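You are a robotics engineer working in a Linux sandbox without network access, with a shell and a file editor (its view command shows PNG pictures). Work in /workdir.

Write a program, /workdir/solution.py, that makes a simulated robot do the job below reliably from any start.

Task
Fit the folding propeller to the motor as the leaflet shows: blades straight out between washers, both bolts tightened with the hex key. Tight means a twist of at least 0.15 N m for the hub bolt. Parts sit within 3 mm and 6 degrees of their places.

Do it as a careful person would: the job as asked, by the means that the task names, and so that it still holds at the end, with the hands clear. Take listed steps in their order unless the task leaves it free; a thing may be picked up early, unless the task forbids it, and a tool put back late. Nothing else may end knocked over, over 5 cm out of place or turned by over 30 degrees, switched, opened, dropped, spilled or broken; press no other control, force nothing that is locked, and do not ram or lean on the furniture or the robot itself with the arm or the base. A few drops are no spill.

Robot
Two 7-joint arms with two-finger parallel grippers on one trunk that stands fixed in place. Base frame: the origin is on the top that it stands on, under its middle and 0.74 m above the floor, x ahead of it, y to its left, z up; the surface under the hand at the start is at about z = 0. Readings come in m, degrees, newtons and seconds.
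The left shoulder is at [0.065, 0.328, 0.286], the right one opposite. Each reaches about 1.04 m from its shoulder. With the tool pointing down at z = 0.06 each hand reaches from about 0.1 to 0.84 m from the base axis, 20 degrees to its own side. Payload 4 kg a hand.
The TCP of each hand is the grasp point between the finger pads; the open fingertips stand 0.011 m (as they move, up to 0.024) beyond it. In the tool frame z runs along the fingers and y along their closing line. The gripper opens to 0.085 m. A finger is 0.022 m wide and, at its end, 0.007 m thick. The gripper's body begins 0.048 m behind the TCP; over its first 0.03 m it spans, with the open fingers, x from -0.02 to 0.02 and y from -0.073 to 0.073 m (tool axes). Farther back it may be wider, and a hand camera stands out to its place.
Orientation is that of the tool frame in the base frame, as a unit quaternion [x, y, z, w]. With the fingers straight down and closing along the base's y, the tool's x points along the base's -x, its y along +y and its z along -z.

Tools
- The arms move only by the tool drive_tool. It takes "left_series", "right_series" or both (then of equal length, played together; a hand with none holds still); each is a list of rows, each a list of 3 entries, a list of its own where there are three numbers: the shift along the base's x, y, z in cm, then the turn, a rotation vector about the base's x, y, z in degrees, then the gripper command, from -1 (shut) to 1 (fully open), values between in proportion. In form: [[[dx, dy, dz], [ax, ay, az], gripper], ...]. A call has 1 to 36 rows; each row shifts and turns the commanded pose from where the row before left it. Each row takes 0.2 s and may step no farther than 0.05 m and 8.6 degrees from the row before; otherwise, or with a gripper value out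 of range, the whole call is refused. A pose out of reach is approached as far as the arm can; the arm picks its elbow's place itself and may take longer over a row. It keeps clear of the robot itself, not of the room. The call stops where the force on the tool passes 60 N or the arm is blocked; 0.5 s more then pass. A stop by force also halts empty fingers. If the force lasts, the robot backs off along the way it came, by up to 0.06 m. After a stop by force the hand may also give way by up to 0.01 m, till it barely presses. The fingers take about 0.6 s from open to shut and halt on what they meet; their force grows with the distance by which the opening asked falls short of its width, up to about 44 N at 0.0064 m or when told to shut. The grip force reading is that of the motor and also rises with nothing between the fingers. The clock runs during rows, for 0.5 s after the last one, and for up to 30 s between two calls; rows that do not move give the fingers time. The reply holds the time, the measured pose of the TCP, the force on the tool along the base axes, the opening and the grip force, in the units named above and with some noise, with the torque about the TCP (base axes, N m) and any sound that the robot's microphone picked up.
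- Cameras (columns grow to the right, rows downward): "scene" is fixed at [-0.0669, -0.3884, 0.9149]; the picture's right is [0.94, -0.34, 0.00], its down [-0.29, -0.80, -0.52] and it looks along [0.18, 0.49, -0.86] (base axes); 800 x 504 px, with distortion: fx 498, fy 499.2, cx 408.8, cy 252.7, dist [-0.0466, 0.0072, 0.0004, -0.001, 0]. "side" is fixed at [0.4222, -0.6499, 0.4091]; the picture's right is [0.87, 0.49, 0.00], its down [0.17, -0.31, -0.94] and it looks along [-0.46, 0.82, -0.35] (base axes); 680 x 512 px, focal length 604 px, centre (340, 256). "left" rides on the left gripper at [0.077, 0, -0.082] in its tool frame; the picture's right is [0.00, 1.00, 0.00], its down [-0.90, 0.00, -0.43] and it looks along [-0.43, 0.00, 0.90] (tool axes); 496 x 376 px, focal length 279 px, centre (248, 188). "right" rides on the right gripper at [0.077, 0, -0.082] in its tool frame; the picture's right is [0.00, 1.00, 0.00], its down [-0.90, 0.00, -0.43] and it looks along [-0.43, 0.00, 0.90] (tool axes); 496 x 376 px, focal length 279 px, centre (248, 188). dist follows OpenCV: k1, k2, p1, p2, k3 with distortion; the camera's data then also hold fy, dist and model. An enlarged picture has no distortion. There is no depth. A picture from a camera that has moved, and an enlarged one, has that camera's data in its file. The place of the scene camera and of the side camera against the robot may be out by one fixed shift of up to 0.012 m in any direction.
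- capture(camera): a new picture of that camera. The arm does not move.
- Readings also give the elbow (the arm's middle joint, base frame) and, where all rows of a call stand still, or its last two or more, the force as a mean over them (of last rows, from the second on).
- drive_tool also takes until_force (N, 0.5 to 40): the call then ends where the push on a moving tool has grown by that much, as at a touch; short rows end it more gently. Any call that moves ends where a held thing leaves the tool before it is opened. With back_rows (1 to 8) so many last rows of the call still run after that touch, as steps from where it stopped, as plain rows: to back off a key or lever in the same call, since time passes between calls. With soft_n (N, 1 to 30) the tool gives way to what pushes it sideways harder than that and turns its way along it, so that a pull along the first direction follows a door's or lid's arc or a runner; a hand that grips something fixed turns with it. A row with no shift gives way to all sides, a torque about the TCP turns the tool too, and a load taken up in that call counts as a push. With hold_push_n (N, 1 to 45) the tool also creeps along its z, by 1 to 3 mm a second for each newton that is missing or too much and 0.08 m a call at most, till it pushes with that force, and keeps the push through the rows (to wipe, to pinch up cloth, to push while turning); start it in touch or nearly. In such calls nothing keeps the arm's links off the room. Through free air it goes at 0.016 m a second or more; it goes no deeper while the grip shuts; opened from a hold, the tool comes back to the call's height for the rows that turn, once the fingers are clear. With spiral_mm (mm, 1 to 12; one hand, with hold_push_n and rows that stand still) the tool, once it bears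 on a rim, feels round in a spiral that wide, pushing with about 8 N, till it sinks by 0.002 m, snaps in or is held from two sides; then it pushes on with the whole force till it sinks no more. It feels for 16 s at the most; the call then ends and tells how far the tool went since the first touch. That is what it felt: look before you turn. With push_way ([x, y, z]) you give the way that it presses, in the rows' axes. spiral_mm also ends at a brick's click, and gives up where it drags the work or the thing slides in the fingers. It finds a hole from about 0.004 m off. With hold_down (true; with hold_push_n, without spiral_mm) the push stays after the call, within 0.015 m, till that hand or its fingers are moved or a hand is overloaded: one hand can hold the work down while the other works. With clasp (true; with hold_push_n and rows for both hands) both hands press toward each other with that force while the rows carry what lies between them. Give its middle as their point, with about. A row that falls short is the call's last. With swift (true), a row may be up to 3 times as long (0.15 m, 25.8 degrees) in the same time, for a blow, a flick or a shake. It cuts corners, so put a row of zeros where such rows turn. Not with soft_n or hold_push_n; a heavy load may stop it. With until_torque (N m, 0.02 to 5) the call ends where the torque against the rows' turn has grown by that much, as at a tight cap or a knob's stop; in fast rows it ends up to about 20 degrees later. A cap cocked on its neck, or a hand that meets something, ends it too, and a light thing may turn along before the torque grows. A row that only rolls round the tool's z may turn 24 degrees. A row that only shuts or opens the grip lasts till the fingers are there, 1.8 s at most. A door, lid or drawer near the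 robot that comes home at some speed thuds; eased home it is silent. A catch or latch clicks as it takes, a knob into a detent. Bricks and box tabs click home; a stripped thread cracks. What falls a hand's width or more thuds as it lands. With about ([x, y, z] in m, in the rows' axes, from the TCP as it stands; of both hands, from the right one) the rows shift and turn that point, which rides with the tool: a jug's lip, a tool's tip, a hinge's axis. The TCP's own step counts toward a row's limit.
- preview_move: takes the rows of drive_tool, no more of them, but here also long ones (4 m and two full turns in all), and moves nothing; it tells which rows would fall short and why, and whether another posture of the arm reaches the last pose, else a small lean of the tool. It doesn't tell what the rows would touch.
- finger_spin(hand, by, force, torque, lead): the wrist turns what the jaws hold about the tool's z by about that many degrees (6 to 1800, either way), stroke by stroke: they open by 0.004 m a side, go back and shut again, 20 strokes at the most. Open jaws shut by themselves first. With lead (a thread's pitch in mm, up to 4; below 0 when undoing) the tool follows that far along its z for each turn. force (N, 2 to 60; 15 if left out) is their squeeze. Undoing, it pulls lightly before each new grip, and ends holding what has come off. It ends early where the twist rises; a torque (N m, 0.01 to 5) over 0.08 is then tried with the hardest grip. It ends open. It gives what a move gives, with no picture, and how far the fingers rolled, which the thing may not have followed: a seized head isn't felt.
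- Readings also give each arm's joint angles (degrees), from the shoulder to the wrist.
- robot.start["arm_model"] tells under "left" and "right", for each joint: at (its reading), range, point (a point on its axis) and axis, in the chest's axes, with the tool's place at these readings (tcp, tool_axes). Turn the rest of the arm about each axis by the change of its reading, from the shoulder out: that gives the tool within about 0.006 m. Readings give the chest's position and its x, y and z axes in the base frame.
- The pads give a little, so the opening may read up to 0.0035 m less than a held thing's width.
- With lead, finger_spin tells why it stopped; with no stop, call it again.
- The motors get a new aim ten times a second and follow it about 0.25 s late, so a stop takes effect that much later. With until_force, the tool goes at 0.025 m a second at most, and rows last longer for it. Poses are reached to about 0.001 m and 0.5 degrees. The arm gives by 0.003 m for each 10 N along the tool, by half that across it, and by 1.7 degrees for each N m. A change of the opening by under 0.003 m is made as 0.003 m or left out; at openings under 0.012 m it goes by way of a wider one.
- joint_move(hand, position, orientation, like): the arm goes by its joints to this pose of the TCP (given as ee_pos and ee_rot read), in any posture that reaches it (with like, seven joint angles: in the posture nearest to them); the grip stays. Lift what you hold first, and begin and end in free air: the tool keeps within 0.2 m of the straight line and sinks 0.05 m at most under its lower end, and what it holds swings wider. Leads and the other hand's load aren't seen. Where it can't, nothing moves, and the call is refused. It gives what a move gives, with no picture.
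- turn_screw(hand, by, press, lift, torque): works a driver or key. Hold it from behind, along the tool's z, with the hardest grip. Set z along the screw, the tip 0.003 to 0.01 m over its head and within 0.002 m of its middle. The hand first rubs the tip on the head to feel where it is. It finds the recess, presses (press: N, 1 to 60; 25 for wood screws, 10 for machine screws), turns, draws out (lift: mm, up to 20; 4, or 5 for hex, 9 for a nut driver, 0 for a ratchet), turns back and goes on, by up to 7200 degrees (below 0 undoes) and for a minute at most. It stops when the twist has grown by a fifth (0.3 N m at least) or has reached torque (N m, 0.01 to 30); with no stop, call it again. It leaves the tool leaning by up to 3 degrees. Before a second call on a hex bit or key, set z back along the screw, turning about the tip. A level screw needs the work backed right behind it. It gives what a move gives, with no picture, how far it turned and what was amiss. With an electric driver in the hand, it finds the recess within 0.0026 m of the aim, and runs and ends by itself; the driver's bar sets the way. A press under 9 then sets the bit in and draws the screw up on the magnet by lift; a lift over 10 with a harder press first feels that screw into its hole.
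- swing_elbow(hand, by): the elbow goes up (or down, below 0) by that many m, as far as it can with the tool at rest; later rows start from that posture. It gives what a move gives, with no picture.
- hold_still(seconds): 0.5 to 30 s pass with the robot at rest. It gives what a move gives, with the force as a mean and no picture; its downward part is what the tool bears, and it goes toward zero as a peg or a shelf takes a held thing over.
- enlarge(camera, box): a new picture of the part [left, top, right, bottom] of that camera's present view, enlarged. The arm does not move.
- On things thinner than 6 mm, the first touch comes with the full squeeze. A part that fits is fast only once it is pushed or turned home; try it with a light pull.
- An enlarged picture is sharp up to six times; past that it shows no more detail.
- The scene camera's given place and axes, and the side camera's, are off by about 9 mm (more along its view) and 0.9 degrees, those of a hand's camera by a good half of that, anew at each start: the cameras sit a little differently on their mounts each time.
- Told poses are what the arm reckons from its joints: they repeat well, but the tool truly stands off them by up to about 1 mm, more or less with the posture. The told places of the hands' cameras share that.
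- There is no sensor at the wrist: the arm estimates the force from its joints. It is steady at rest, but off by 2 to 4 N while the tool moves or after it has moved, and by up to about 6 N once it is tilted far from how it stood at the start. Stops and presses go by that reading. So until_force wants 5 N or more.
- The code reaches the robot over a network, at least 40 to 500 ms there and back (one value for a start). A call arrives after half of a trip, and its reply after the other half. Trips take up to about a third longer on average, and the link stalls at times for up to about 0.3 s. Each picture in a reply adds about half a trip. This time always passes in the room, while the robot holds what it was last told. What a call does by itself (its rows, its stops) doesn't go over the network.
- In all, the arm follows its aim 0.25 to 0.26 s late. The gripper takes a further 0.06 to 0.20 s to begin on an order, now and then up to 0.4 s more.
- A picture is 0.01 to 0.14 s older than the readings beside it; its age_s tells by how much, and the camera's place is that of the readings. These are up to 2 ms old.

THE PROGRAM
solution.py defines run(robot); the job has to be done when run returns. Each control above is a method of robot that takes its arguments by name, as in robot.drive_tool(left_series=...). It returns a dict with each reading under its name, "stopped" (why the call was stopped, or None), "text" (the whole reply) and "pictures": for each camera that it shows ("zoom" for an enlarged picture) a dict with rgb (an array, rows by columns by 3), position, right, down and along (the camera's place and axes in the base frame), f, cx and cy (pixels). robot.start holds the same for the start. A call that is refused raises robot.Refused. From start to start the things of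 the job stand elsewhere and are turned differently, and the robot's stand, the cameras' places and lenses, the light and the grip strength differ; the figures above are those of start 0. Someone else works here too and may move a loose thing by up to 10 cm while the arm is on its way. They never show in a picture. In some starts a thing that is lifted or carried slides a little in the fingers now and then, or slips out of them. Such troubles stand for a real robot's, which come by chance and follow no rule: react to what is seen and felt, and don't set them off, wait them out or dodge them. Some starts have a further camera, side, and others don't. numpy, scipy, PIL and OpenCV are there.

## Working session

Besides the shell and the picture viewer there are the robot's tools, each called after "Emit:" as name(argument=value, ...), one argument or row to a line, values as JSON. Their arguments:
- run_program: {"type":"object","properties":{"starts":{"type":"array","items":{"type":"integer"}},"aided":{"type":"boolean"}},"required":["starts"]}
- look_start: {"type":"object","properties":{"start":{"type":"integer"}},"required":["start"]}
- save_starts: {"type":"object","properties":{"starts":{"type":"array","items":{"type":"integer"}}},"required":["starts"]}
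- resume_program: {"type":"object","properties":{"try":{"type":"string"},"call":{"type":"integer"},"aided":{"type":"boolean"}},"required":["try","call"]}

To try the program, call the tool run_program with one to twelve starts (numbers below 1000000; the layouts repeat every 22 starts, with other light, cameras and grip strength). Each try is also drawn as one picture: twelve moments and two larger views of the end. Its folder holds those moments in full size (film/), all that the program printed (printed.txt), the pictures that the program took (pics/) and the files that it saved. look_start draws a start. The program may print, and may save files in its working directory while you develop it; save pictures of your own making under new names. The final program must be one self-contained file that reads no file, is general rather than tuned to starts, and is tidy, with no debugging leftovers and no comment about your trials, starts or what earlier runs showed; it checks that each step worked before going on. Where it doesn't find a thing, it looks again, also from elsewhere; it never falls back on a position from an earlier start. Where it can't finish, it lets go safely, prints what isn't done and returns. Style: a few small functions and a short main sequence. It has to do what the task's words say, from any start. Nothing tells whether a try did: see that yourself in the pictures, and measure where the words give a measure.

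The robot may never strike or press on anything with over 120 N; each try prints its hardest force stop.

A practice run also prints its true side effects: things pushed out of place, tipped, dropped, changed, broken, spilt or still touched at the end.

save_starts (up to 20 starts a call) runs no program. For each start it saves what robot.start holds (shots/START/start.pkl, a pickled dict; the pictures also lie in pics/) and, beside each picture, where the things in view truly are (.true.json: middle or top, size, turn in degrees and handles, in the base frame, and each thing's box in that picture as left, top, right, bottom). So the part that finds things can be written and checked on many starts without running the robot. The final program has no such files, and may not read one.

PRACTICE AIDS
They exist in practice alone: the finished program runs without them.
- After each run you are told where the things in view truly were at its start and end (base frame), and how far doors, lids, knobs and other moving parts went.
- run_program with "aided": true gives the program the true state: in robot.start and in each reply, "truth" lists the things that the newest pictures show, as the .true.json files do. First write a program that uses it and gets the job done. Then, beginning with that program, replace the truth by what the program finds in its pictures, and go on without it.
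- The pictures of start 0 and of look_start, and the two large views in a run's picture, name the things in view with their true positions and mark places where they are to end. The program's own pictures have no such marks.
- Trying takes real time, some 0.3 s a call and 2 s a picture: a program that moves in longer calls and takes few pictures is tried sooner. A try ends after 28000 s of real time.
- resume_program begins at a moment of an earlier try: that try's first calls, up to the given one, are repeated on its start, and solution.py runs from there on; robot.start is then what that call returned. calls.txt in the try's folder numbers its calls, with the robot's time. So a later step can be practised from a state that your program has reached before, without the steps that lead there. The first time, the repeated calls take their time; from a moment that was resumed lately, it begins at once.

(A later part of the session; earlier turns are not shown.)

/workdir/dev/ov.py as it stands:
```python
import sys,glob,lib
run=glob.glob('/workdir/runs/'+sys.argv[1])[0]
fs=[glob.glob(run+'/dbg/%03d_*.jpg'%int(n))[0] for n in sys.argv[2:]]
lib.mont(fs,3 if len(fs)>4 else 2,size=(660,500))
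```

View /tmp/a.png

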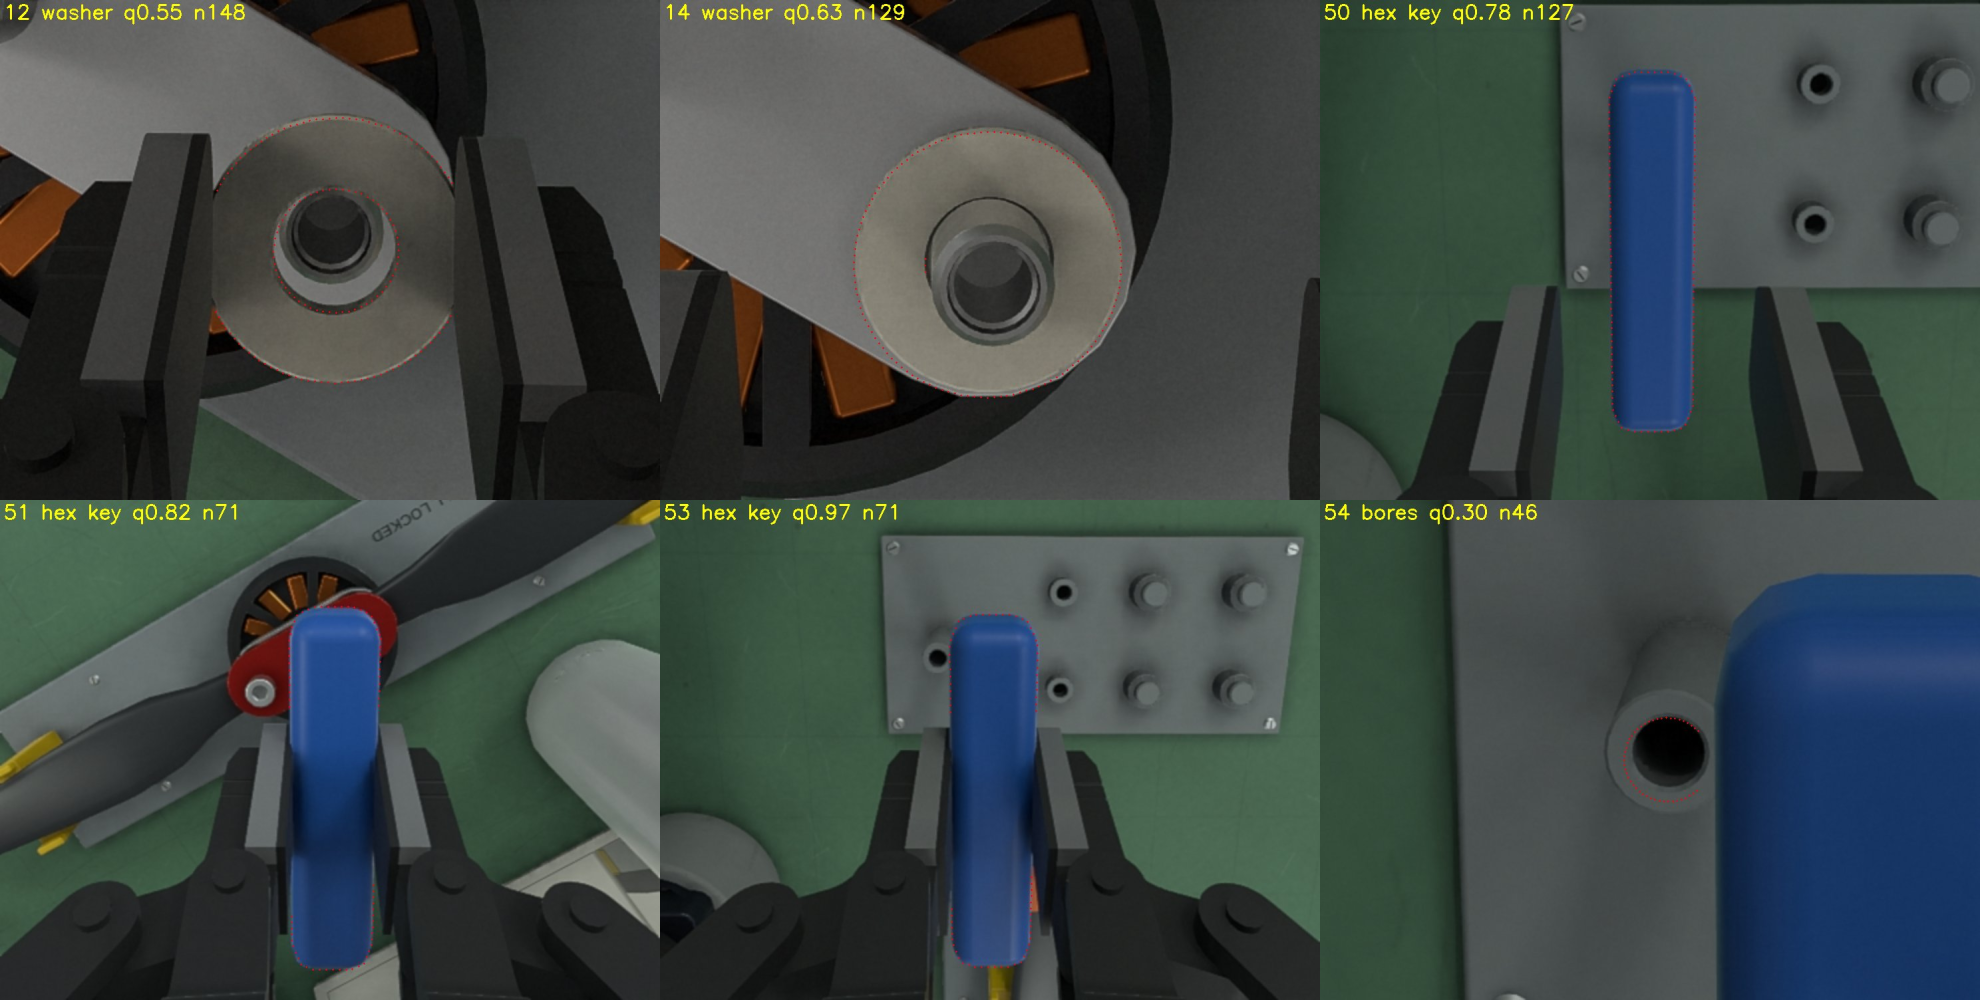

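```bash
cd /workdir/runs/027_start0; grep -v "changed by as much" trace.txt | cut -c1-175 | awk '/STEP 7/{p=1} p' | head -150
```

```text
[195] STEP 7 bolt cpu 40
[195]  pick bolt r m-0.7 t25 yaw105 at [146. -75.   5.] w 13 25.0
[200]    #44 look_again bolt q0.95 n120 [ 0.4  0.7 -0.   0.   0.   0. ] TRUE-seen [-1.  -1.   0.2] yaw 90.0 tilt 0.0
[202]    feel False short -0.2 F [0. 2. 0.] 
[204]    gap 12.7
[204]  set r m-0.5 t25 yaw-105 at [155. 224.  68.]
[209]    #45 check_hold bolt q0.86 n81 [ 0.   0.5  0.3 -0.2  0.1  0. ] TRUE-seen [-0.  -0.8 -0. ] yaw -15.3 tilt 1.0
[210]    #46 line_up clamp plate q0.93 n138 [-0.1  0.2  0.  -0.   0.   0. ] TRUE-seen [ 0.5 -1.2  0. ] yaw -0.0 tilt 0.0
[212]    feel True short 4.4 F [-1. -1.  3.] z 71.4
[214] STOPPED drive_tool stopped in row 1 (right hand): the held thing left the tool; the commanded pose is now the measured one
[215] !! in set_down : a bolt is lost
[215] search bolt [153. 227. 104.]
[220]    #47 small_things bolt q0.00 n0 [0. 0. 0. 0. 0. 0.] TRUE-seen [25.  10.7 -2.9] yaw -83.1 tilt 90.0
[220]    #48 small_things bolt q0.00 n0 [0. 0. 0. 0. 0. 0.] TRUE-seen [ 25.1 -39.3  -2.9] yaw -83.1 tilt 90.0
[221]    #49 small_things bolt q0.00 n0 [0. 0. 0. 0. 0. 0.] TRUE-seen [25.  10.7 -2.9] yaw -83.1 tilt 90.0
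[221]    #50 small_things bolt q0.00 n0 [0. 0. 0. 0. 0. 0.] TRUE-seen [ 25.1 -39.3  -2.9] yaw -83.1 tilt 90.0
[222]    #51 small_things bolt q0.00 n0 [0. 0. 0. 0. 0. 0.] TRUE-seen [25.  10.7 -2.9] yaw -83.1 tilt 90.0
[222]    #52 small_things bolt q0.00 n0 [0. 0. 0. 0. 0. 0.] TRUE-seen [ 25.1 -39.3  -2.9] yaw -83.1 tilt 90.0
[223]    #53 small_things bolt q0.00 n0 [0. 0. 0. 0. 0. 0.] TRUE-seen [25.  10.7 -2.9] yaw -83.1 tilt 90.0
[223]    #54 small_things bolt q0.00 n0 [0. 0. 0. 0. 0. 0.] TRUE-seen [ 25.1 -39.3  -2.9] yaw -83.1 tilt 90.0
[224]    #55 small_things bolt q0.00 n0 [0. 0. 0. 0. 0. 0.] TRUE-seen [25.  10.7 -2.9] yaw -83.1 tilt 90.0
[224]    #56 small_things bolt q0.00 n0 [0. 0. 0. 0. 0. 0.] TRUE-seen [ 25.1 -39.3  -2.9] yaw -83.1 tilt 90.0
[225]    #57 small_things bolt q0.00 n0 [0. 0. 0. 0. 0. 0.] TRUE-seen [25.  10.7 -2.9] yaw -83.1 tilt 90.0
[225]    #58 small_things bolt q0.00 n0 [0. 0. 0. 0. 0. 0.] TRUE-seen [ 25.1 -39.3  -2.9] yaw -83.1 tilt 90.0
[226]    #59 small_things bolt q0.00 n0 [0. 0. 0. 0. 0. 0.] TRUE-seen [25.  10.7 -2.9] yaw -83.1 tilt 90.0
[226]    #60 small_things bolt q0.00 n0 [0. 0. 0. 0. 0. 0.] TRUE-seen [ 25.1 -39.3  -2.9] yaw -83.1 tilt 90.0
[227]    #61 small_things bolt q0.00 n0 [0. 0. 0. 0. 0. 0.] TRUE-seen [25.  10.7 -2.9] yaw -83.1 tilt 90.0
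[227]    #62 small_things bolt q0.00 n0 [0. 0. 0. 0. 0. 0.] TRUE-seen [ 25.1 -39.3  -2.9] yaw -83.1 tilt 90.0
[228]    #63 small_things bolt q0.00 n0 [0. 0. 0. 0. 0. 0.] TRUE-seen [25.  10.7 -2.9] yaw -83.1 tilt 90.0
[228]    #64 small_things bolt q0.00 n0 [0. 0. 0. 0. 0. 0.] TRUE-seen [ 25.1 -39.3  -2.9] yaw -83.1 tilt 90.0
[232]    #65 small_things bolt q0.00 n0 [0. 0. 0. 0. 0. 0.] TRUE-seen [25.  10.7 -2.9] yaw -83.1 tilt 90.0
[232]    #66 small_things bolt q0.00 n0 [0. 0. 0. 0. 0. 0.] TRUE-seen [ 25.1 -39.3  -2.9] yaw -83.1 tilt 90.0
[233]    #67 small_things bolt q0.00 n0 [0. 0. 0. 0. 0. 0.] TRUE-seen [25.  10.7 -2.9] yaw -83.1 tilt 90.0
[233]    #68 small_things bolt q0.00 n0 [0. 0. 0. 0. 0. 0.] TRUE-seen [ 25.1 -39.3  -2.9] yaw -83.1 tilt 90.0
[233]    #69 stray bolt 0.68 f540 [231. -50.   8.] slant 90 head -105 TRUE-seen [-59.5 -61.    0.5] yaw 19.8 tilt 90.0
[234]    #70 stray bolt 0.44 f1637 [230. -55.  11.] slant 90 head -106 TRUE-seen [-59.6 -61.1   0.5] yaw 20.7 tilt 90.0
[235]    #71 small_things bolt q0.00 n0 [0. 0. 0. 0. 0. 0.] TRUE-seen [25.  10.7 -2.9] yaw -83.1 tilt 90.0
[235]    #72 small_things bolt q0.00 n0 [0. 0. 0. 0. 0. 0.] TRUE-seen [ 25.1 -39.3  -2.9] yaw -83.1 tilt 90.0
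[236]    #73 small_things bolt q0.00 n0 [0. 0. 0. 0. 0. 0.] TRUE-seen [25.  10.7 -2.9] yaw -83.1 tilt 90.0
[236]    #74 small_things bolt q0.00 n0 [0. 0. 0. 0. 0. 0.] TRUE-seen [ 25.1 -39.3  -2.9] yaw -83.1 tilt 90.0
[237]    #75 small_things bolt q0.00 n0 [0. 0. 0. 0. 0. 0.] TRUE-seen [25.  10.7 -2.9] yaw -83.1 tilt 90.0
[237]    #76 small_things bolt q0.00 n0 [0. 0. 0. 0. 0. 0.] TRUE-seen [ 25.1 -39.3  -2.9] yaw -83.1 tilt 90.0
[238]    #77 small_things bolt q0.00 n0 [0. 0. 0. 0. 0. 0.] TRUE-seen [25.  10.7 -2.9] yaw -83.1 tilt 90.0
[238]    #78 small_things bolt q0.00 n0 [0. 0. 0. 0. 0. 0.] TRUE-seen [ 25.1 -39.3  -2.9] yaw -83.1 tilt 90.0
[238]    #79 stray bolt 0.51 f540 [ 46. -42.   8.] slant 90 head 160 TRUE-seen [122.7 -80.4   5.5] yaw -63.3 tilt 90.0
[238]    #80 stray bolt 0.69 f540 [232. -50.   8.] slant 90 head -105 TRUE-seen [-59.6 -61.    0.5] yaw 17.9 tilt 90.0
[239]    #81 stray bolt 0.41 f1637 [230. -55.  11.] slant 90 head -106 TRUE-seen [-59.5 -61.2   0.5] yaw 26.3 tilt 90.0
[240]    #82 stray bolt 0.31 f1637 [ 46. -33.   6.] slant 90 head 179 TRUE-seen [121.7 -80.6   5.5] yaw 12.9 tilt 90.0
[241]    #83 small_things bolt q0.00 n0 [0. 0. 0. 0. 0. 0.] TRUE-seen [25.  10.7 -2.9] yaw -83.1 tilt 90.0
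[241]    #84 small_things bolt q0.00 n0 [0. 0. 0. 0. 0. 0.] TRUE-seen [ 25.1 -39.3  -2.9] yaw -83.1 tilt 90.0
[242]    #85 small_things bolt q0.00 n0 [0. 0. 0. 0. 0. 0.] TRUE-seen [25.  10.7 -2.9] yaw -83.1 tilt 90.0
[242]    #86 small_things bolt q0.00 n0 [0. 0. 0. 0. 0. 0.] TRUE-seen [ 25.1 -39.3  -2.9] yaw -83.1 tilt 90.0
[243]    #87 small_things bolt q0.00 n0 [0. 0. 0. 0. 0. 0.] TRUE-seen [25.  10.7 -2.9] yaw -83.1 tilt 90.0
[243]    #88 small_things bolt q0.00 n0 [0. 0. 0. 0. 0. 0.] TRUE-seen [ 25.1 -39.3  -2.9] yaw -83.1 tilt 90.0
[247]    #89 small_things bolt q0.00 n0 [0. 0. 0. 0. 0. 0.] TRUE-seen [25.  10.7 -2.9] yaw -83.1 tilt 90.0
[247]    #90 small_things bolt q0.00 n0 [0. 0. 0. 0. 0. 0.] TRUE-seen [ 25.1 -39.3  -2.9] yaw -83.1 tilt 90.0
[248]    #91 small_things bolt q0.00 n0 [0. 0. 0. 0. 0. 0.] TRUE-seen [25.  10.7 -2.9] yaw -83.1 tilt 90.0
[248]    #92 small_things bolt q0.00 n0 [0. 0. 0. 0. 0. 0.] TRUE-seen [ 25.1 -39.3  -2.9] yaw -83.1 tilt 90.0
[248]    #93 stray bolt 0.53 f542 [228. 207.   8.] slant 90 head 19 TRUE-seen [-66.3  19.5  71.5] yaw -12.5 tilt 0.0
[249]    #94 stray bolt 0.18 f1637 [223. 204.   6.] slant 90 head 19 TRUE-seen [-66.4  20.5  71.5] yaw -13.9 tilt 0.0
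[250]    #95 small_things bolt q0.00 n0 [0. 0. 0. 0. 0. 0.] TRUE-seen [25.  10.7 -2.9] yaw -83.1 tilt 90.0
[250]    #96 small_things bolt q0.00 n0 [0. 0. 0. 0. 0. 0.] TRUE-seen [ 25.1 -39.3  -2.9] yaw -83.1 tilt 90.0
[250]    #97 stray bolt 0.56 f538 [-59. 196.   8.] slant 90 head -106 TRUE-seen [214.4  30.   71.5] yaw -73.4 tilt 0.0
[251]    #98 stray bolt 0.45 f1626 [-60. 191.   6.] slant 90 head -148 TRUE-seen [218.5  27.6  71.5] yaw -29.0 tilt 0.0
[252]    #99 small_things bolt q0.00 n0 [0. 0. 0. 0. 0. 0.] TRUE-seen [25.  10.7 -2.9] yaw -83.1 tilt 90.0
[252]    #100 small_things bolt q0.00 n0 [0. 0. 0. 0. 0. 0.] TRUE-seen [ 25.1 -39.3  -2.9] yaw -83.1 tilt 90.0
[252]    #101 stray bolt 0.58 f540 [212. 215.   8.] slant 90 head 15 TRUE-seen [-66.   19.5  71.5] yaw -4.3 tilt 0.0
[252]    #102 stray bolt 0.54 f540 [228. 207.   8.] slant 90 head 14 TRUE-seen [-66.   19.4  71.5] yaw 1.7 tilt 0.0
[253]    #103 stray bolt 0.21 f1637 [223. 204.   6.] slant 90 head 170 TRUE-seen [-64.1  20.7  71.5] yaw 13.0 tilt 0.0
[254]    #104 stray bolt 0.25 f1637 [223. 204.   6.] slant 90 head 17 TRUE-seen [-66.4  20.8  71.5] yaw -10.1 tilt 0.0
[255]    #105 small_things bolt q0.00 n0 [0. 0. 0. 0. 0. 0.] TRUE-seen [25.  10.7 -2.9] yaw -83.1 tilt 90.0
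[255]    #106 small_things bolt q0.00 n0 [0. 0. 0. 0. 0. 0.] TRUE-seen [ 25.1 -39.3  -2.9] yaw -83.1 tilt 90.0
[256]    #107 small_things bolt q0.00 n0 [0. 0. 0. 0. 0. 0.] TRUE-seen [25.  10.7 -2.9] yaw -83.1 tilt 90.0
[256]    #108 small_things bolt q0.00 n0 [0. 0. 0. 0. 0. 0.] TRUE-seen [ 25.1 -39.3  -2.9] yaw -83.1 tilt 90.0
[257]    #109 small_things bolt q0.00 n0 [0. 0. 0. 0. 0. 0.] TRUE-seen [25.  10.7 -2.9] yaw -83.1 tilt 90.0
[257]    #110 small_things bolt q0.00 n0 [0. 0. 0. 0. 0. 0.] TRUE-seen [ 25.1 -39.3  -2.9] yaw -83.1 tilt 90.0
[257]    #111 stray bolt 0.57 f542 [229. 207.   8.] slant 90 head 17 TRUE-seen [-66.4  19.9  71.5] yaw 9.4 tilt 0.0
[258]    #112 stray bolt 0.22 f1626 [223. 204.   6.] slant 90 head 14 TRUE-seen [-66.3  20.9  71.5] yaw -9.4 tilt 0.0
[259]    #113 small_things bolt q0.00 n0 [0. 0. 0. 0. 0. 0.] TRUE-seen [25.  10.7 -2.9] yaw -83.1 tilt 90.0
[259]    #114 small_things bolt q0.00 n0 [0. 0. 0. 0. 0. 0.] TRUE-seen [ 25.1 -39.3  -2.9] yaw -83.1 tilt 90.0
[260]    #115 small_things bolt q0.00 n0 [0. 0. 0. 0. 0. 0.] TRUE-seen [25.  10.7 -2.9] yaw -83.1 tilt 90.0
[260]    #116 small_things bolt q0.00 n0 [0. 0. 0. 0. 0. 0.] TRUE-seen [ 25.1 -39.3  -2.9] yaw -83.1 tilt 90.0
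[265]    #117 small_things bolt q0.00 n0 [0. 0. 0. 0. 0. 0.] TRUE-seen [25.  10.7 -2.9] yaw -83.1 tilt 90.0
[265]    #118 small_things bolt q0.00 n0 [0. 0. 0. 0. 0. 0.] TRUE-seen [ 25.1 -39.3  -2.9] yaw -83.1 tilt 90.0
[266]    #119 small_things bolt q0.00 n0 [0. 0. 0. 0. 0. 0.] TRUE-seen [25.  10.7 -2.9] yaw -83.1 tilt 90.0
[266]    #120 small_things bolt q0.00 n0 [0. 0. 0. 0. 0. 0.] TRUE-seen [ 25.1 -39.3  -2.9] yaw -83.1 tilt 90.0
[267]    #121 small_things bolt q0.00 n0 [0. 0. 0. 0. 0. 0.] TRUE-seen [25.  10.7 -2.9] yaw -83.1 tilt 90.0
[267]    #122 small_things bolt q0.00 n0 [0. 0. 0. 0. 0. 0.] TRUE-seen [ 25.1 -39.3  -2.9] yaw -83.1 tilt 90.0
[268]    #123 small_things bolt q0.00 n0 [0. 0. 0. 0. 0. 0.] TRUE-seen [25.  10.7 -2.9] yaw -83.1 tilt 90.0
[268]    #124 small_things bolt q0.00 n0 [0. 0. 0. 0. 0. 0.] TRUE-seen [ 25.1 -39.3  -2.9] yaw -83.1 tilt 90.0
[269]    #125 small_things bolt q0.00 n0 [0. 0. 0. 0. 0. 0.] TRUE-seen [25.  10.7 -2.9] yaw -83.1 tilt 90.0
[269]    #126 small_things bolt q0.00 n0 [0. 0. 0. 0. 0. 0.] TRUE-seen [ 25.1 -39.3  -2.9] yaw -83.1 tilt 90.0
[270]    #127 small_things bolt q0.00 n0 [0. 0. 0. 0. 0. 0.] TRUE-seen [25.  10.7 -2.9] yaw -83.1 tilt 90.0
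[270]    #128 small_things bolt q0.00 n0 [0. 0. 0. 0. 0. 0.] TRUE-seen [ 25.1 -39.3  -2.9] yaw -83.1 tilt 90.0
[270]    #129 stray bolt 0.53 f537 [-59. 117.   8.] slant 90 head 103 TRUE-seen [216.  114.6  71.5] yaw 84.5 tilt 0.0
[271]    #130 stray bolt 0.20 f1637 [-61. 110.   6.] slant 90 head -89 TRUE-seen [214.7 110.5  71.5] yaw 89.7 tilt 0.0
[272]    #131 small_things bolt q0.00 n0 [0. 0. 0. 0. 0. 0.] TRUE-seen [25.  10.7 -2.9] yaw -83.1 tilt 90.0
[272]    #132 small_things bolt q0.00 n0 [0. 0. 0. 0. 0. 0.] TRUE-seen [ 25.1 -39.3  -2.9] yaw -83.1 tilt 90.0
[273]    #133 small_things bolt q0.00 n0 [0. 0. 0. 0. 0. 0.] TRUE-seen [25.  10.7 -2.9] yaw -83.1 tilt 90.0
[273]    #134 small_things bolt q0.00 n0 [0. 0. 0. 0. 0. 0.] TRUE-seen [ 25.1 -39.3  -2.9] yaw -83.1 tilt 90.0
[277]    #135 small_things bolt q0.00 n0 [0. 0. 0. 0. 0. 0.] TRUE-seen [25.  10.7 -2.9] yaw -83.1 tilt 90.0
[277]    #136 small_things bolt q0.00 n0 [0. 0. 0. 0. 0. 0.] TRUE-seen [ 25.1 -39.3  -2.9] yaw -83.1 tilt 90.0
[278]    #137 small_things bolt q0.39 n95 [-0.2  3.5 -0.  -0.  -0.   0. ] TRUE-seen [25.2  7.3 -2.9] yaw -83.1 tilt 90.0
[278]    #138 small_things bolt q0.36 n89 [-0.   2.7 -0.  -0.   0.  -0. ] TRUE-seen [ 25.1 -42.   -2.9] yaw -83.0 tilt 90.0
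[278]    #139 stray bolt 0.55 f537 [ 54. -53.   8.] slant 90 head 79 TRUE-seen [116.8 -56.1   0.5] yaw -16.8 tilt 90.0
[278]    #140 stray bolt 0.55 f537 [230. -52.   8.] slant 90 head -5 TRUE-seen [-51.4 -65.    0.5] yaw -74.9 tilt 90.0
[278]    #141 stray bolt 0.51 f537 [ 230. -145.    8.] slant 90 head 88 TRUE-seen [-57.7  39.8   0.5] yaw 17.8 tilt 90.0
[279]    #142 stray bolt 0.39 f1626 [ 55. -56.  11.] slant 90 head -90 TRUE-seen [117.7 -59.2   0.5] yaw 33.1 tilt 90.0
[280]    #143 stray bolt 0.37 f1626 [224. -49.  11.] slant 90 head -6 TRUE-seen [-51.4 -65.2   0.5] yaw -75.1 tilt 90.0
[281]    #144 stray bolt 0.46 f1637 [ 229. -152.   11.] slant 90 head 73 TRUE-seen [-55.2  35.9   5.5] yaw -3.3 tilt 90.0
[282]    #145 small_things bolt q0.00 n0 [0. 0. 0. 0. 0. 0.] TRUE-seen [25.  10.7 -2.9] yaw -83.1 tilt 90.0
[282]    #146 small_things bolt q0.00 n0 [0. 0. 0. 0. 0. 0.] TRUE-seen [ 25.1 -39.3  -2.9] yaw -83.1 tilt 90.0
[283]    #147 small_things bolt q0.00 n0 [0. 0. 0. 0. 0. 0.] TRUE-seen [25.  10.7 -2.9] yaw -83.1 tilt 90.0
[283]    #148 small_things bolt q0.00 n0 [0. 0. 0. 0. 0. 0.] TRUE-seen [ 25.1 -39.3  -2.9] yaw -83.1 tilt 90.0
[284]    #149 small_things bolt q0.00 n0 [0. 0. 0. 0. 0. 0.] TRUE-seen [25.  10.7 -2.9] yaw -83.1 tilt 90.0
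[284]    #150 small_things bolt q0.00 n0 [0. 0. 0. 0. 0. 0.] TRUE-seen [ 25.1 -39.3  -2.9] yaw -83.1 tilt 90.0
[284]    #151 stray bolt 0.53 f540 [ 93. 400.   8.] slant 90 head -86 TRUE-seen [  67.4 -174.2   71.5] yaw 66.6 tilt 0.0
[285]    #152 stray bolt 0.23 f1637 [ 88. 395.   6.] slant 90 head 13 TRUE-seen [  72.2 -171.5   71.5] yaw -7.8 tilt 0.0
[286]    #153 small_things bolt q0.26 n93 [ 0.2  2.9 -0.  -0.  -0.  -0.1] TRUE-seen [24.8  7.9 -2.9] yaw -82.9 tilt 90.0
[286]    #154 small_things bolt q0.40 n88 [ 0.1  2.8 -0.  -0.  -0.  -0.1] TRUE-seen [ 25.  -42.1  -2.9] yaw -83.0 tilt 90.0
[286]    #155 stray bolt 0.58 f536 [ 54. -53.   8.] slant 90 head 80 TRUE-seen [116.7 -56.3   0.5] yaw 13.8 tilt 90.0
[287]    #156 stray bolt 0.42 f1626 [ 55. -56.  11.] slant 90 head -107 TRUE-seen [119.5 -59.4   0.5] yaw 30.0 tilt 90.0
[288]    #157 small_things bolt q0.47 n40 [-0.1  3.8 -0.  -0.  -0.  -0.1] TRUE-seen [25.2  6.9 -2.9] yaw -83.0 tilt 90.0
[288]    #158 small_things bolt q0.50 n34 [-0.3  2.9 -0.  -0.  -0.  -0. ] TRUE-seen [ 25.3 -42.1  -2.9] yaw -83.0 tilt 90.0
[288]    #159 stray bolt 0.52 f540 [230. -51.   8.] slant 90 head -102 TRUE-seen [-58.  -59.    0.5] yaw -7.2 tilt 90.0
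[288]    #160 stray bolt 0.55 f540 [ 230. -146.    8.] slant 90 head 92 TRUE-seen [-57.4  39.7   0.5] yaw 11.1 tilt 90.0
[288]    #161 stray bolt 0.53 f540 [167. -43.   8.] slant 90 head 174 TRUE-seen [  6.1 -77.8   5.5] yaw -82.0 tilt 90.0
[289]    #162 stray bolt 0.54 f1637 [ 228. -152.   11.] slant 90 head -76 TRUE-seen [-54.4  36.6   5.5] yaw 5.2 tilt 90.0
[290]    #163 stray bolt 0.35 f1637 [163. -36.   6.] slant 90 head -107 TRUE-seen [ 10.1 -83.8   5.5] yaw 82.8 tilt 90.0
[291]    #164 stray bolt 0.32 f1637 [229. -57.  11.] slant 90 head 104 TRUE-seen [-57.5 -58.5   0.5] yaw -9.6 tilt 90.0
[292]    #165 small_things bolt q0.00 n0 [0. 0. 0. 0. 0. 0.] TRUE-seen [25.  10.7 -2.9] yaw -83.1 tilt 90.0
[292]    #166 small_things bolt q0.00 n0 [0. 0. 0. 0. 0. 0.] TRUE-seen [ 25.1 -39.3  -2.9] yaw -83.1 tilt 90.0
[292]    #167 stray bolt 0.52 f540 [ 93. 400.   8.] slant 90 head -87 TRUE-seen [  67.3 -174.4   71.5] yaw -49.7 tilt 0.0
[293]    #168 stray bolt 0.23 f1637 [ 88. 395.   6.] slant 90 head 13 TRUE-seen [  71.7 -168.9   71.5] yaw -8.9 tilt 0.0
[294]    #169 small_things bolt q0.00 n0 [0. 0. 0. 0. 0. 0.] TRUE-seen [25.  10.7 -2.9] yaw -83.1 tilt 90.0
[294]    #170 small_things bolt q0.00 n0 [0. 0. 0. 0. 0. 0.] TRUE-seen [ 25.1 -39.3  -2.9] yaw -83.1 tilt 90.0
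[303]    #171 small_things bolt q0.00 n0 [0. 0. 0. 0. 0. 0.] TRUE-seen [25.  10.7 -2.9] yaw -83.1 tilt 90.0
[303]    #172 small_things bolt q0.00 n0 [0. 0. 0. 0. 0. 0.] TRUE-seen [ 25.1 -39.3  -2.9] yaw -83.1 tilt 90.0
[304]    #173 small_things bolt q0.00 n0 [0. 0. 0. 0. 0. 0.] TRUE-seen [25.  10.7 -2.9] yaw -83.1 tilt 90.0
[304]    #174 small_things bolt q0.00 n0 [0. 0. 0. 0. 0. 0.] TRUE-seen [ 25.1 -39.3  -2.9] yaw -83.1 tilt 90.0
[304]    #175 stray bolt 0.64 f785 [212. 430.   8.] slant 90 head 104 TRUE-seen [ -48.8 -216.7   71.5] yaw 75.9 tilt 0.0
[304]    #176 stray bolt 0.59 f785 [212. 379.   8.] slant 90 head 104 TRUE-seen [ -48.6 -153.3   71.5] yaw 57.2 tilt 0.0
[304]    #177 stray bolt 0.52 f785 [212. 400.   8.] slant 90 head -104 TRUE-seen [ -48.9 -177.5   71.5] yaw -36.4 tilt 0.0
[304]    #178 stray bolt 0.52 f785 [212. 329.   8.] slant 90 head -103 TRUE-seen [ -48.9 -106.4   71.5] yaw -46.3 tilt 0.0
[304]    #179 stray bolt 0.64 f785 [199. 455.   8.] slant 90 head 93 TRUE-seen [ -47.4 -220.2   71.5] yaw -87.5 tilt 0.0
[305]    #180 stray bolt 0.43 f1637 [203. 442.   6.] slant 90 head 91 TRUE-seen [ -47.3 -219.8   62.5] yaw -83.5 tilt 0.0
[306]    #181 stray bolt 0.45 f1637 [202. 445.   6.] slant 90 head 91 TRUE-seen [ -47.2 -219.8   62.5] yaw -85.0 tilt 0.0
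[307]    #182 stray bolt 0.29 f1626 [203. 378.   6.] slant 90 head 102 TRUE-seen [ -48.9 -153.    62.5] yaw 80.8 tilt 0.0
[308]    #183 stray bolt 0.32 f1626 [203. 399.   6.] slant 90 head -96 TRUE-seen [ -48.1 -172.1   62.5] yaw 75.8 tilt 0.0
[309]    #184 stray bolt 0.22 f1637 [203. 327.   6.] slant 90 head -104 TRUE-seen [ -48.6 -104.4   62.5] yaw -75.1 tilt 0.0
```

```bash
cd /workdir/runs/027_start0; grep -v "changed by as much" trace.txt | grep -v "small_things\|things \[" | awk '/search/{s=1} / pick | set /{s=0} !(s && /stray/)' | cut -c1-150 | awk '/^\[41[0-9]\]/{p=1} p' | awk '!/feel True short/ || ++n%4==1' | head -90
```

```text
[415]  pick bolt l m-5.4 t-35 yaw172 at [212. -50.  11.] w 13 23
[419]    #319 stray bolt 0.28 f1063 [224. -52.  11.] slant 90 head 105 TRUE-seen [-64.9 -52.6   0.5] yaw -9.4 tilt 90.0
[419] !! in pick : a bolt is lost
[419] search bolt [224. -52.  11.]
[594]  pick bolt l m-3.2 t25 yaw-174 at [ 172. -124.   12.] w 20.0 30.0
[605]    #591 stray bolt 0.52 f1292 [ 171. -112.   11.] slant 90 head 99 TRUE-seen [0.7 0.4 0.5] yaw -3.0 tilt 90.0
[605] !! in pick : a bolt is lost
[605] search bolt [ 171. -112.   11.]
[612]  pick bolt l m-3.2 t25 yaw-173 at [ 172. -125.   12.] w 20.0 30.0
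[617]    #596 stray bolt 0.65 f1292 [ 171. -113.   11.] slant 90 head 98 TRUE-seen [0.1 0.6 0.5] yaw -26.0 tilt 90.0
[619]    feel False short 0.1 F [-0. -0.  2.] 
[621]    gap 20.0
[621]  set l m-2.8 t10 yaw34 at [304. -40.   6.]
[626]    #597 check_hold bolt q0.40 n65 [ 3.3  2.5 -0.1 -0.1 -0.1  0. ] TRUE-seen [-1.7 -0.3  0.5] yaw -1.2 tilt 90.0
[628]    feel False short 0.7 F [-2.  0.  2.] z 6.2
[631]    #598 stray bolt 0.99 f1278 [311. -50.   6.] slant 90 head -56 TRUE-seen [-1.   1.4 -0.5] yaw -78.6 tilt 89.0
[631]  pick bolt l m-5.5 t-35 yaw124 at [306. -39.   7.] w 13 23
[634]    #599 stray bolt 0.77 f1071 [313. -49.   6.] slant 90 head -54 TRUE-seen [-0.7  0.8 -0.5] yaw 77.3 tilt 89.0
[636]    feel False short -0.2 F [-1.  1. -2.] 
[638]    gap 12.7
[638]  set l m-6.3 t55 yaw-150 at [ 146. -125.    6.]
[643]    #600 check_hold bolt q0.85 n89 [-0.9 -0.8 -1.2  0.4  1.4  0. ] TRUE-seen [ 0.3 -0.4  0.7] yaw 17.9 tilt 1.0
[644]    #601 line_up bores q0.89 n37 [-0.9 -0.2  0.  -0.   0.   0. ] 
[646]    feel False short -0.6 F [-2. -2.  2.] z 4.7
[649]    #602 look_again bolt q0.97 n121 [ 0.7  0.5 -0.  -0.   0.  -0. ] TRUE-seen [0.2 0.4 0.1] yaw 17.9 tilt 0.0
[649]  pick bolt r m-2.1 t25 yaw120 at [ 146. -124.    5.] w 13 25.0
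[662]    #603 look_again bolt q0.93 n120 [ 0.6  1.4 -0.  -0.   0.   0. ] TRUE-seen [-0.4 -1.   0.2] yaw 17.9 tilt 0.0
[664]    feel False short 0.2 F [-1. -0.  1.] 
[666]    gap 11.7
[666]  set r m-0.5 t25 yaw-105 at [155. 224.  68.]
[671]    #604 check_hold bolt q0.81 n68 [ 2.2  0.6  1.3 -1.7 -5.2 -0. ] TRUE-seen [-0.1 -1.  -1.2] yaw 88.8 tilt 5.0
[672]    #605 line_up clamp plate q0.92 n146 [ 0.1  0.1 -0.  -0.   0.   0.1] TRUE-seen [ 0.4 -0.3  0. ] yaw -0.1 tilt 0.0
[674]    feel True short 10.2 F [-1. -2.  4.] z 86.7
[677]    #606 check_hold bolt q0.85 n68 [-2.4 -1.4  1.8 -3.4  8.4 -0. ] TRUE-seen [-0.4 -2.5 -2.4] yaw -89.3 tilt 17.0
[678]    #607 line_up clamp plate q0.89 n132 [ 0.4 -0.1 -0.   0.  -0.   0.5] TRUE-seen [ 0.  -0.2  0. ] yaw -0.6 tilt 0.0
[689]    feel True short 12.2 F [ 1. -0.  5.] z 85.8
[701]    #608 check_hold bolt q0.67 n72 [-1.1 -4.4 -0.2 -3.3  0.8 -0. ] TRUE-seen [ 0.1  1.2 -1. ] yaw -89.7 tilt 32.0
[702]    #609 line_up clamp plate q0.92 n127 [-0.3 -0.2 -0.  -0.   0.  -0.2] TRUE-seen [ 0.3 -0.1  0. ] yaw -0.4 tilt 0.0
[704]    feel True short 12.2 F [-1. -1.  5.] z 86.1
[716]    feel True short 12.0 F [1. 0. 4.] z 80.4
[728]    feel True short 12.0 F [ 1. -2.  4.] z 82.1
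[739] !! in set_down : the bolt does not go onto its seat
[739]  set r m-2.1 t25 yaw120 at [ 146. -124.    5.]
[741]    aside 40
[743]    #610 check_hold bolt q0.27 n74 [ 0.4 -2.  -0.2  0.1 -0.2 -0. ] TRUE-seen [-1.8  1.3  1.9] yaw -89.0 tilt 76.0
[744]    #611 line_up bores q0.53 n60 [ 0.9  1.3  0.  -0.   0.  -0. ] 
[746]    feel True short 2.9 F [0. 0. 2.] z 6.8
[747]    aside 40
[749]    #612 check_hold bolt q0.51 n71 [ 1.4 -1.9  0.4 -2.6 -2.1  0. ] TRUE-seen [-2.2  0.6  1.3] yaw -89.1 tilt 75.0
[750]    #613 line_up bores q0.52 n60 [ 1.  1.  0. -0.  0. -0.] 
[761]    feel True short 2.9 F [-0.  1.  2.] z 6.8
[771]    aside 20
[773]    #614 check_hold bolt q0.43 n75 [-1.4 -0.3  0.7  2.   2.6  0. ] TRUE-seen [-1.   1.9  0.1] yaw -88.2 tilt 78.0
[774]    #615 line_up bores q0.84 n37 [ 1.1  0.9  0.  -0.   0.   0. ] 
[776]    feel True short 3.8 F [0. 1. 1.] z 7.7
[788]    feel True short 3.1 F [ 0. -1.  1.] z 7.0
[800]    feel True short 3.4 F [-1.  0.  2.] z 7.3
[811] !! in set_down : the bolt does not go onto its seat
[811]  pick bolt r m-1.1 t25 yaw90 at [ 149. -125.   69.] w 13 25.0
[814] !! in pick : a bolt is lost
[814] search bolt [ 149. -123.  144.]
[822]  pick bolt l m-2.2 t25 yaw-47 at [ 239. -228.    7.] w 13 23.0
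[833]    #619 stray bolt 0.61 f1293 [ 231. -219.    6.] slant 90 head 131 TRUE-seen [-0.2  0.3 -0.5] yaw -69.7 tilt 74.0
[835]    feel False short -0.5 F [-0. -0. -1.] 
[837]    gap 12.7
[837]  set l m-1.1 t25 yaw-123 at [ 298. -160.    6.]
[842]    #620 check_hold bolt q0.47 n113 [-3.9 -2.   0.1 -2.5  1.5 -0. ] TRUE-seen [ 3.3  1.4 -0.8] yaw -74.4 tilt 74.0
[844]    feel False short 0.9 F [-1. -1.  2.] z 6.4
[847]    #621 stray bolt 0.60 f1304 [ 305. -150.    6.] slant 90 head 59 TRUE-seen [-0.5  0.2 -0.5] yaw -76.6 tilt 74.0
[847]  pick bolt l m-5.5 t-35 yaw-121 at [ 299. -160.    6.] w 13 23
[853]    #622 stray bolt 0.49 f1063 [ 306. -150.    6.] slant 90 head 60 TRUE-seen [-1.8 -1.7 -0.5] yaw -73.6 tilt 74.0
[853] !! in pick : a bolt is lost
[853] search bolt [ 306. -150.    6.]
[864]  pick bolt l m-5.5 t-35 yaw-122 at [ 299. -160.    7.] w 13 23
[868]    #640 stray bolt 0.47 f1071 [ 306. -150.    6.] slant 90 head 59 TRUE-seen [-1.5 -1.7 -0.5] yaw -39.4 tilt 74.0
[868] !! in pick : a bolt is lost
[868] search bolt [ 306. -150.    6.]
[874] !! in persist : the bolt does not go onto its seat
```

```bash
cd /workdir/runs/027_start0; grep "stray" trace.txt | awk '$6 ~ /f1[0-9][0-9][0-9]/ && $5>0.5' | cut -c1-140; cd /workdir/dev; python3 ov.py 027_start0 318 591 596 597 599 619 621 622 45
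```

```text
[40]    #15 stray bolt 0.75 f1637 [ 171. -112.   11.] slant 90 head 96 TRUE-seen [-0.2 -0.1  0.5] yaw -10.3 tilt 90.0
[289]    #162 stray bolt 0.54 f1637 [ 228. -152.   11.] slant 90 head -76 TRUE-seen [-54.4  36.6   5.5] yaw 5.2 tilt 90.0
[317]    #200 stray bolt 0.54 f1637 [501. 825.   6.] slant 90 head -144 TRUE-seen [-347.7 -603.4   71.5] yaw 0.8 tilt 0.0
[325]    #206 stray bolt 0.55 f1626 [ 227. -141.   11.] slant 90 head -5 TRUE-seen [-54.   26.8   0.5] yaw -84.3 tilt 90.0
[331]    #219 stray bolt 0.55 f1637 [406. -37.   6.] slant 90 head 154 TRUE-seen [-236.9  -75.7    5.5] yaw -53.7 tilt 90.0
[353]    #237 stray bolt 0.51 f1626 [229. -59.  11.] slant 90 head 1 TRUE-seen [-53.2 -58.    0.5] yaw -82.9 tilt 90.0
[361]    #252 stray bolt 0.62 f1637 [ 511. -280.    6.] slant 90 head -61 TRUE-seen [-340.3  167.9    5.5] yaw 30.1 tilt 90.0
[382]    #278 stray bolt 0.51 f1637 [ 492. -103.    6.] slant 90 head -35 TRUE-seen [-320.9   -8.6    5.5] yaw -40.9 tilt 90.0
[383]    #279 stray bolt 0.52 f1626 [405. -40.   6.] slant 90 head -23 TRUE-seen [-234.2  -74.     5.5] yaw -65.4 tilt 90.0
[415]    #318 stray bolt 0.66 f1637 [223. -52.  11.] slant 90 head -8 TRUE-seen [-50.8 -62.5   0.5] yaw -74.2 tilt 90.0
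[431]    #337 stray bolt 0.57 f1626 [404. -34.   6.] slant 90 head -85 TRUE-seen [-227.6  -84.8    5.5] yaw 1.0 tilt 90.0
[459]    #385 stray bolt 0.59 f1626 [407. -33.   6.] slant 90 head -84 TRUE-seen [-227.3  -84.9    5.5] yaw 4.6 tilt 90.0
[469]    #405 stray bolt 0.59 f1637 [403. -33.   6.] slant 90 head -84 TRUE-seen [-227.8  -85.     5.5] yaw 1.3 tilt 90.0
[544]    #526 stray bolt 0.52 f1637 [496. 817.   6.] slant 90 head -145 TRUE-seen [-347.5 -602.5   71.5] yaw -38.7 tilt 0.0
[552]    #532 stray bolt 0.57 f1637 [ 227. -141.   11.] slant 90 head -5 TRUE-seen [-53.8  26.6   0.5] yaw -82.8 tilt 90.0
[555]    #538 stray bolt 0.55 f1637 [ 227. -141.   11.] slant 90 head -4 TRUE-seen [-53.8  26.6   0.5] yaw -81.7 tilt 90.0
[556]    #539 stray bolt 0.57 f1626 [ 230. -132.   11.] slant 90 head -5 TRUE-seen [-53.9  26.5   0.5] yaw 30.8 tilt 90.0
[585]    #573 stray bolt 0.52 f1637 [228. -61.  11.] slant 90 head 1 TRUE-seen [-53.4 -57.8   0.5] yaw -85.1 tilt 90.0
[594]    #590 stray bolt 0.63 f1626 [ 511. -278.    6.] slant 90 head -60 TRUE-seen [-340.7  168.7    5.5] yaw -76.3 tilt 90.0
[605]    #591 stray bolt 0.52 f1292 [ 171. -112.   11.] slant 90 head 99 TRUE-seen [0.7 0.4 0.5] yaw -3.0 tilt 90.0
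[612]    #595 stray bolt 0.73 f1637 [ 171. -113.   11.] slant 90 head 97 TRUE-seen [0.  1.2 0.5] yaw -0.4 tilt 90.0
[617]    #596 stray bolt 0.65 f1292 [ 171. -113.   11.] slant 90 head 98 TRUE-seen [0.1 0.6 0.5] yaw -26.0 tilt 90.0
[631]    #598 stray bolt 0.99 f1278 [311. -50.   6.] slant 90 head -56 TRUE-seen [-1.   1.4 -0.5] yaw -78.6 tilt 89.0
[634]    #599 stray bolt 0.77 f1071 [313. -49.   6.] slant 90 head -54 TRUE-seen [-0.7  0.8 -0.5] yaw 77.3 tilt 89.0
[822]    #618 stray bolt 0.63 f1637 [ 231. -219.    6.] slant 90 head 133 TRUE-seen [-2.1  1.  -0.5] yaw -74.9 tilt 74.0
[833]    #619 stray bolt 0.61 f1293 [ 231. -219.    6.] slant 90 head 131 TRUE-seen [-0.2  0.3 -0.5] yaw -69.7 tilt 74.0
[847]    #621 stray bolt 0.60 f1304 [ 305. -150.    6.] slant 90 head 59 TRUE-seen [-0.5  0.2 -0.5] yaw -76.6 tilt 74.0
[859]    #626 stray bolt 0.61 f1626 [ 305. -151.    6.] slant 90 head 58 TRUE-seen [ 0.5  2.5 -0.5] yaw -76.1 tilt 74.0
[861]    #631 stray bolt 0.54 f1637 [ 304. -152.    6.] slant 90 head 58 TRUE-seen [ 0.6  2.4 -0.5] yaw -77.0 tilt 74.0
[864]    #639 stray bolt 0.70 f1626 [ 305. -152.    6.] slant 90 head 58 TRUE-seen [-0.7  0.4 -0.5] yaw -78.5 tilt 74.0
[874]    #645 stray bolt 0.64 f1626 [ 305. -151.    6.] slant 90 head 57 TRUE-seen [ 0.6  2.3 -0.5] yaw -75.6 tilt 74.0
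```

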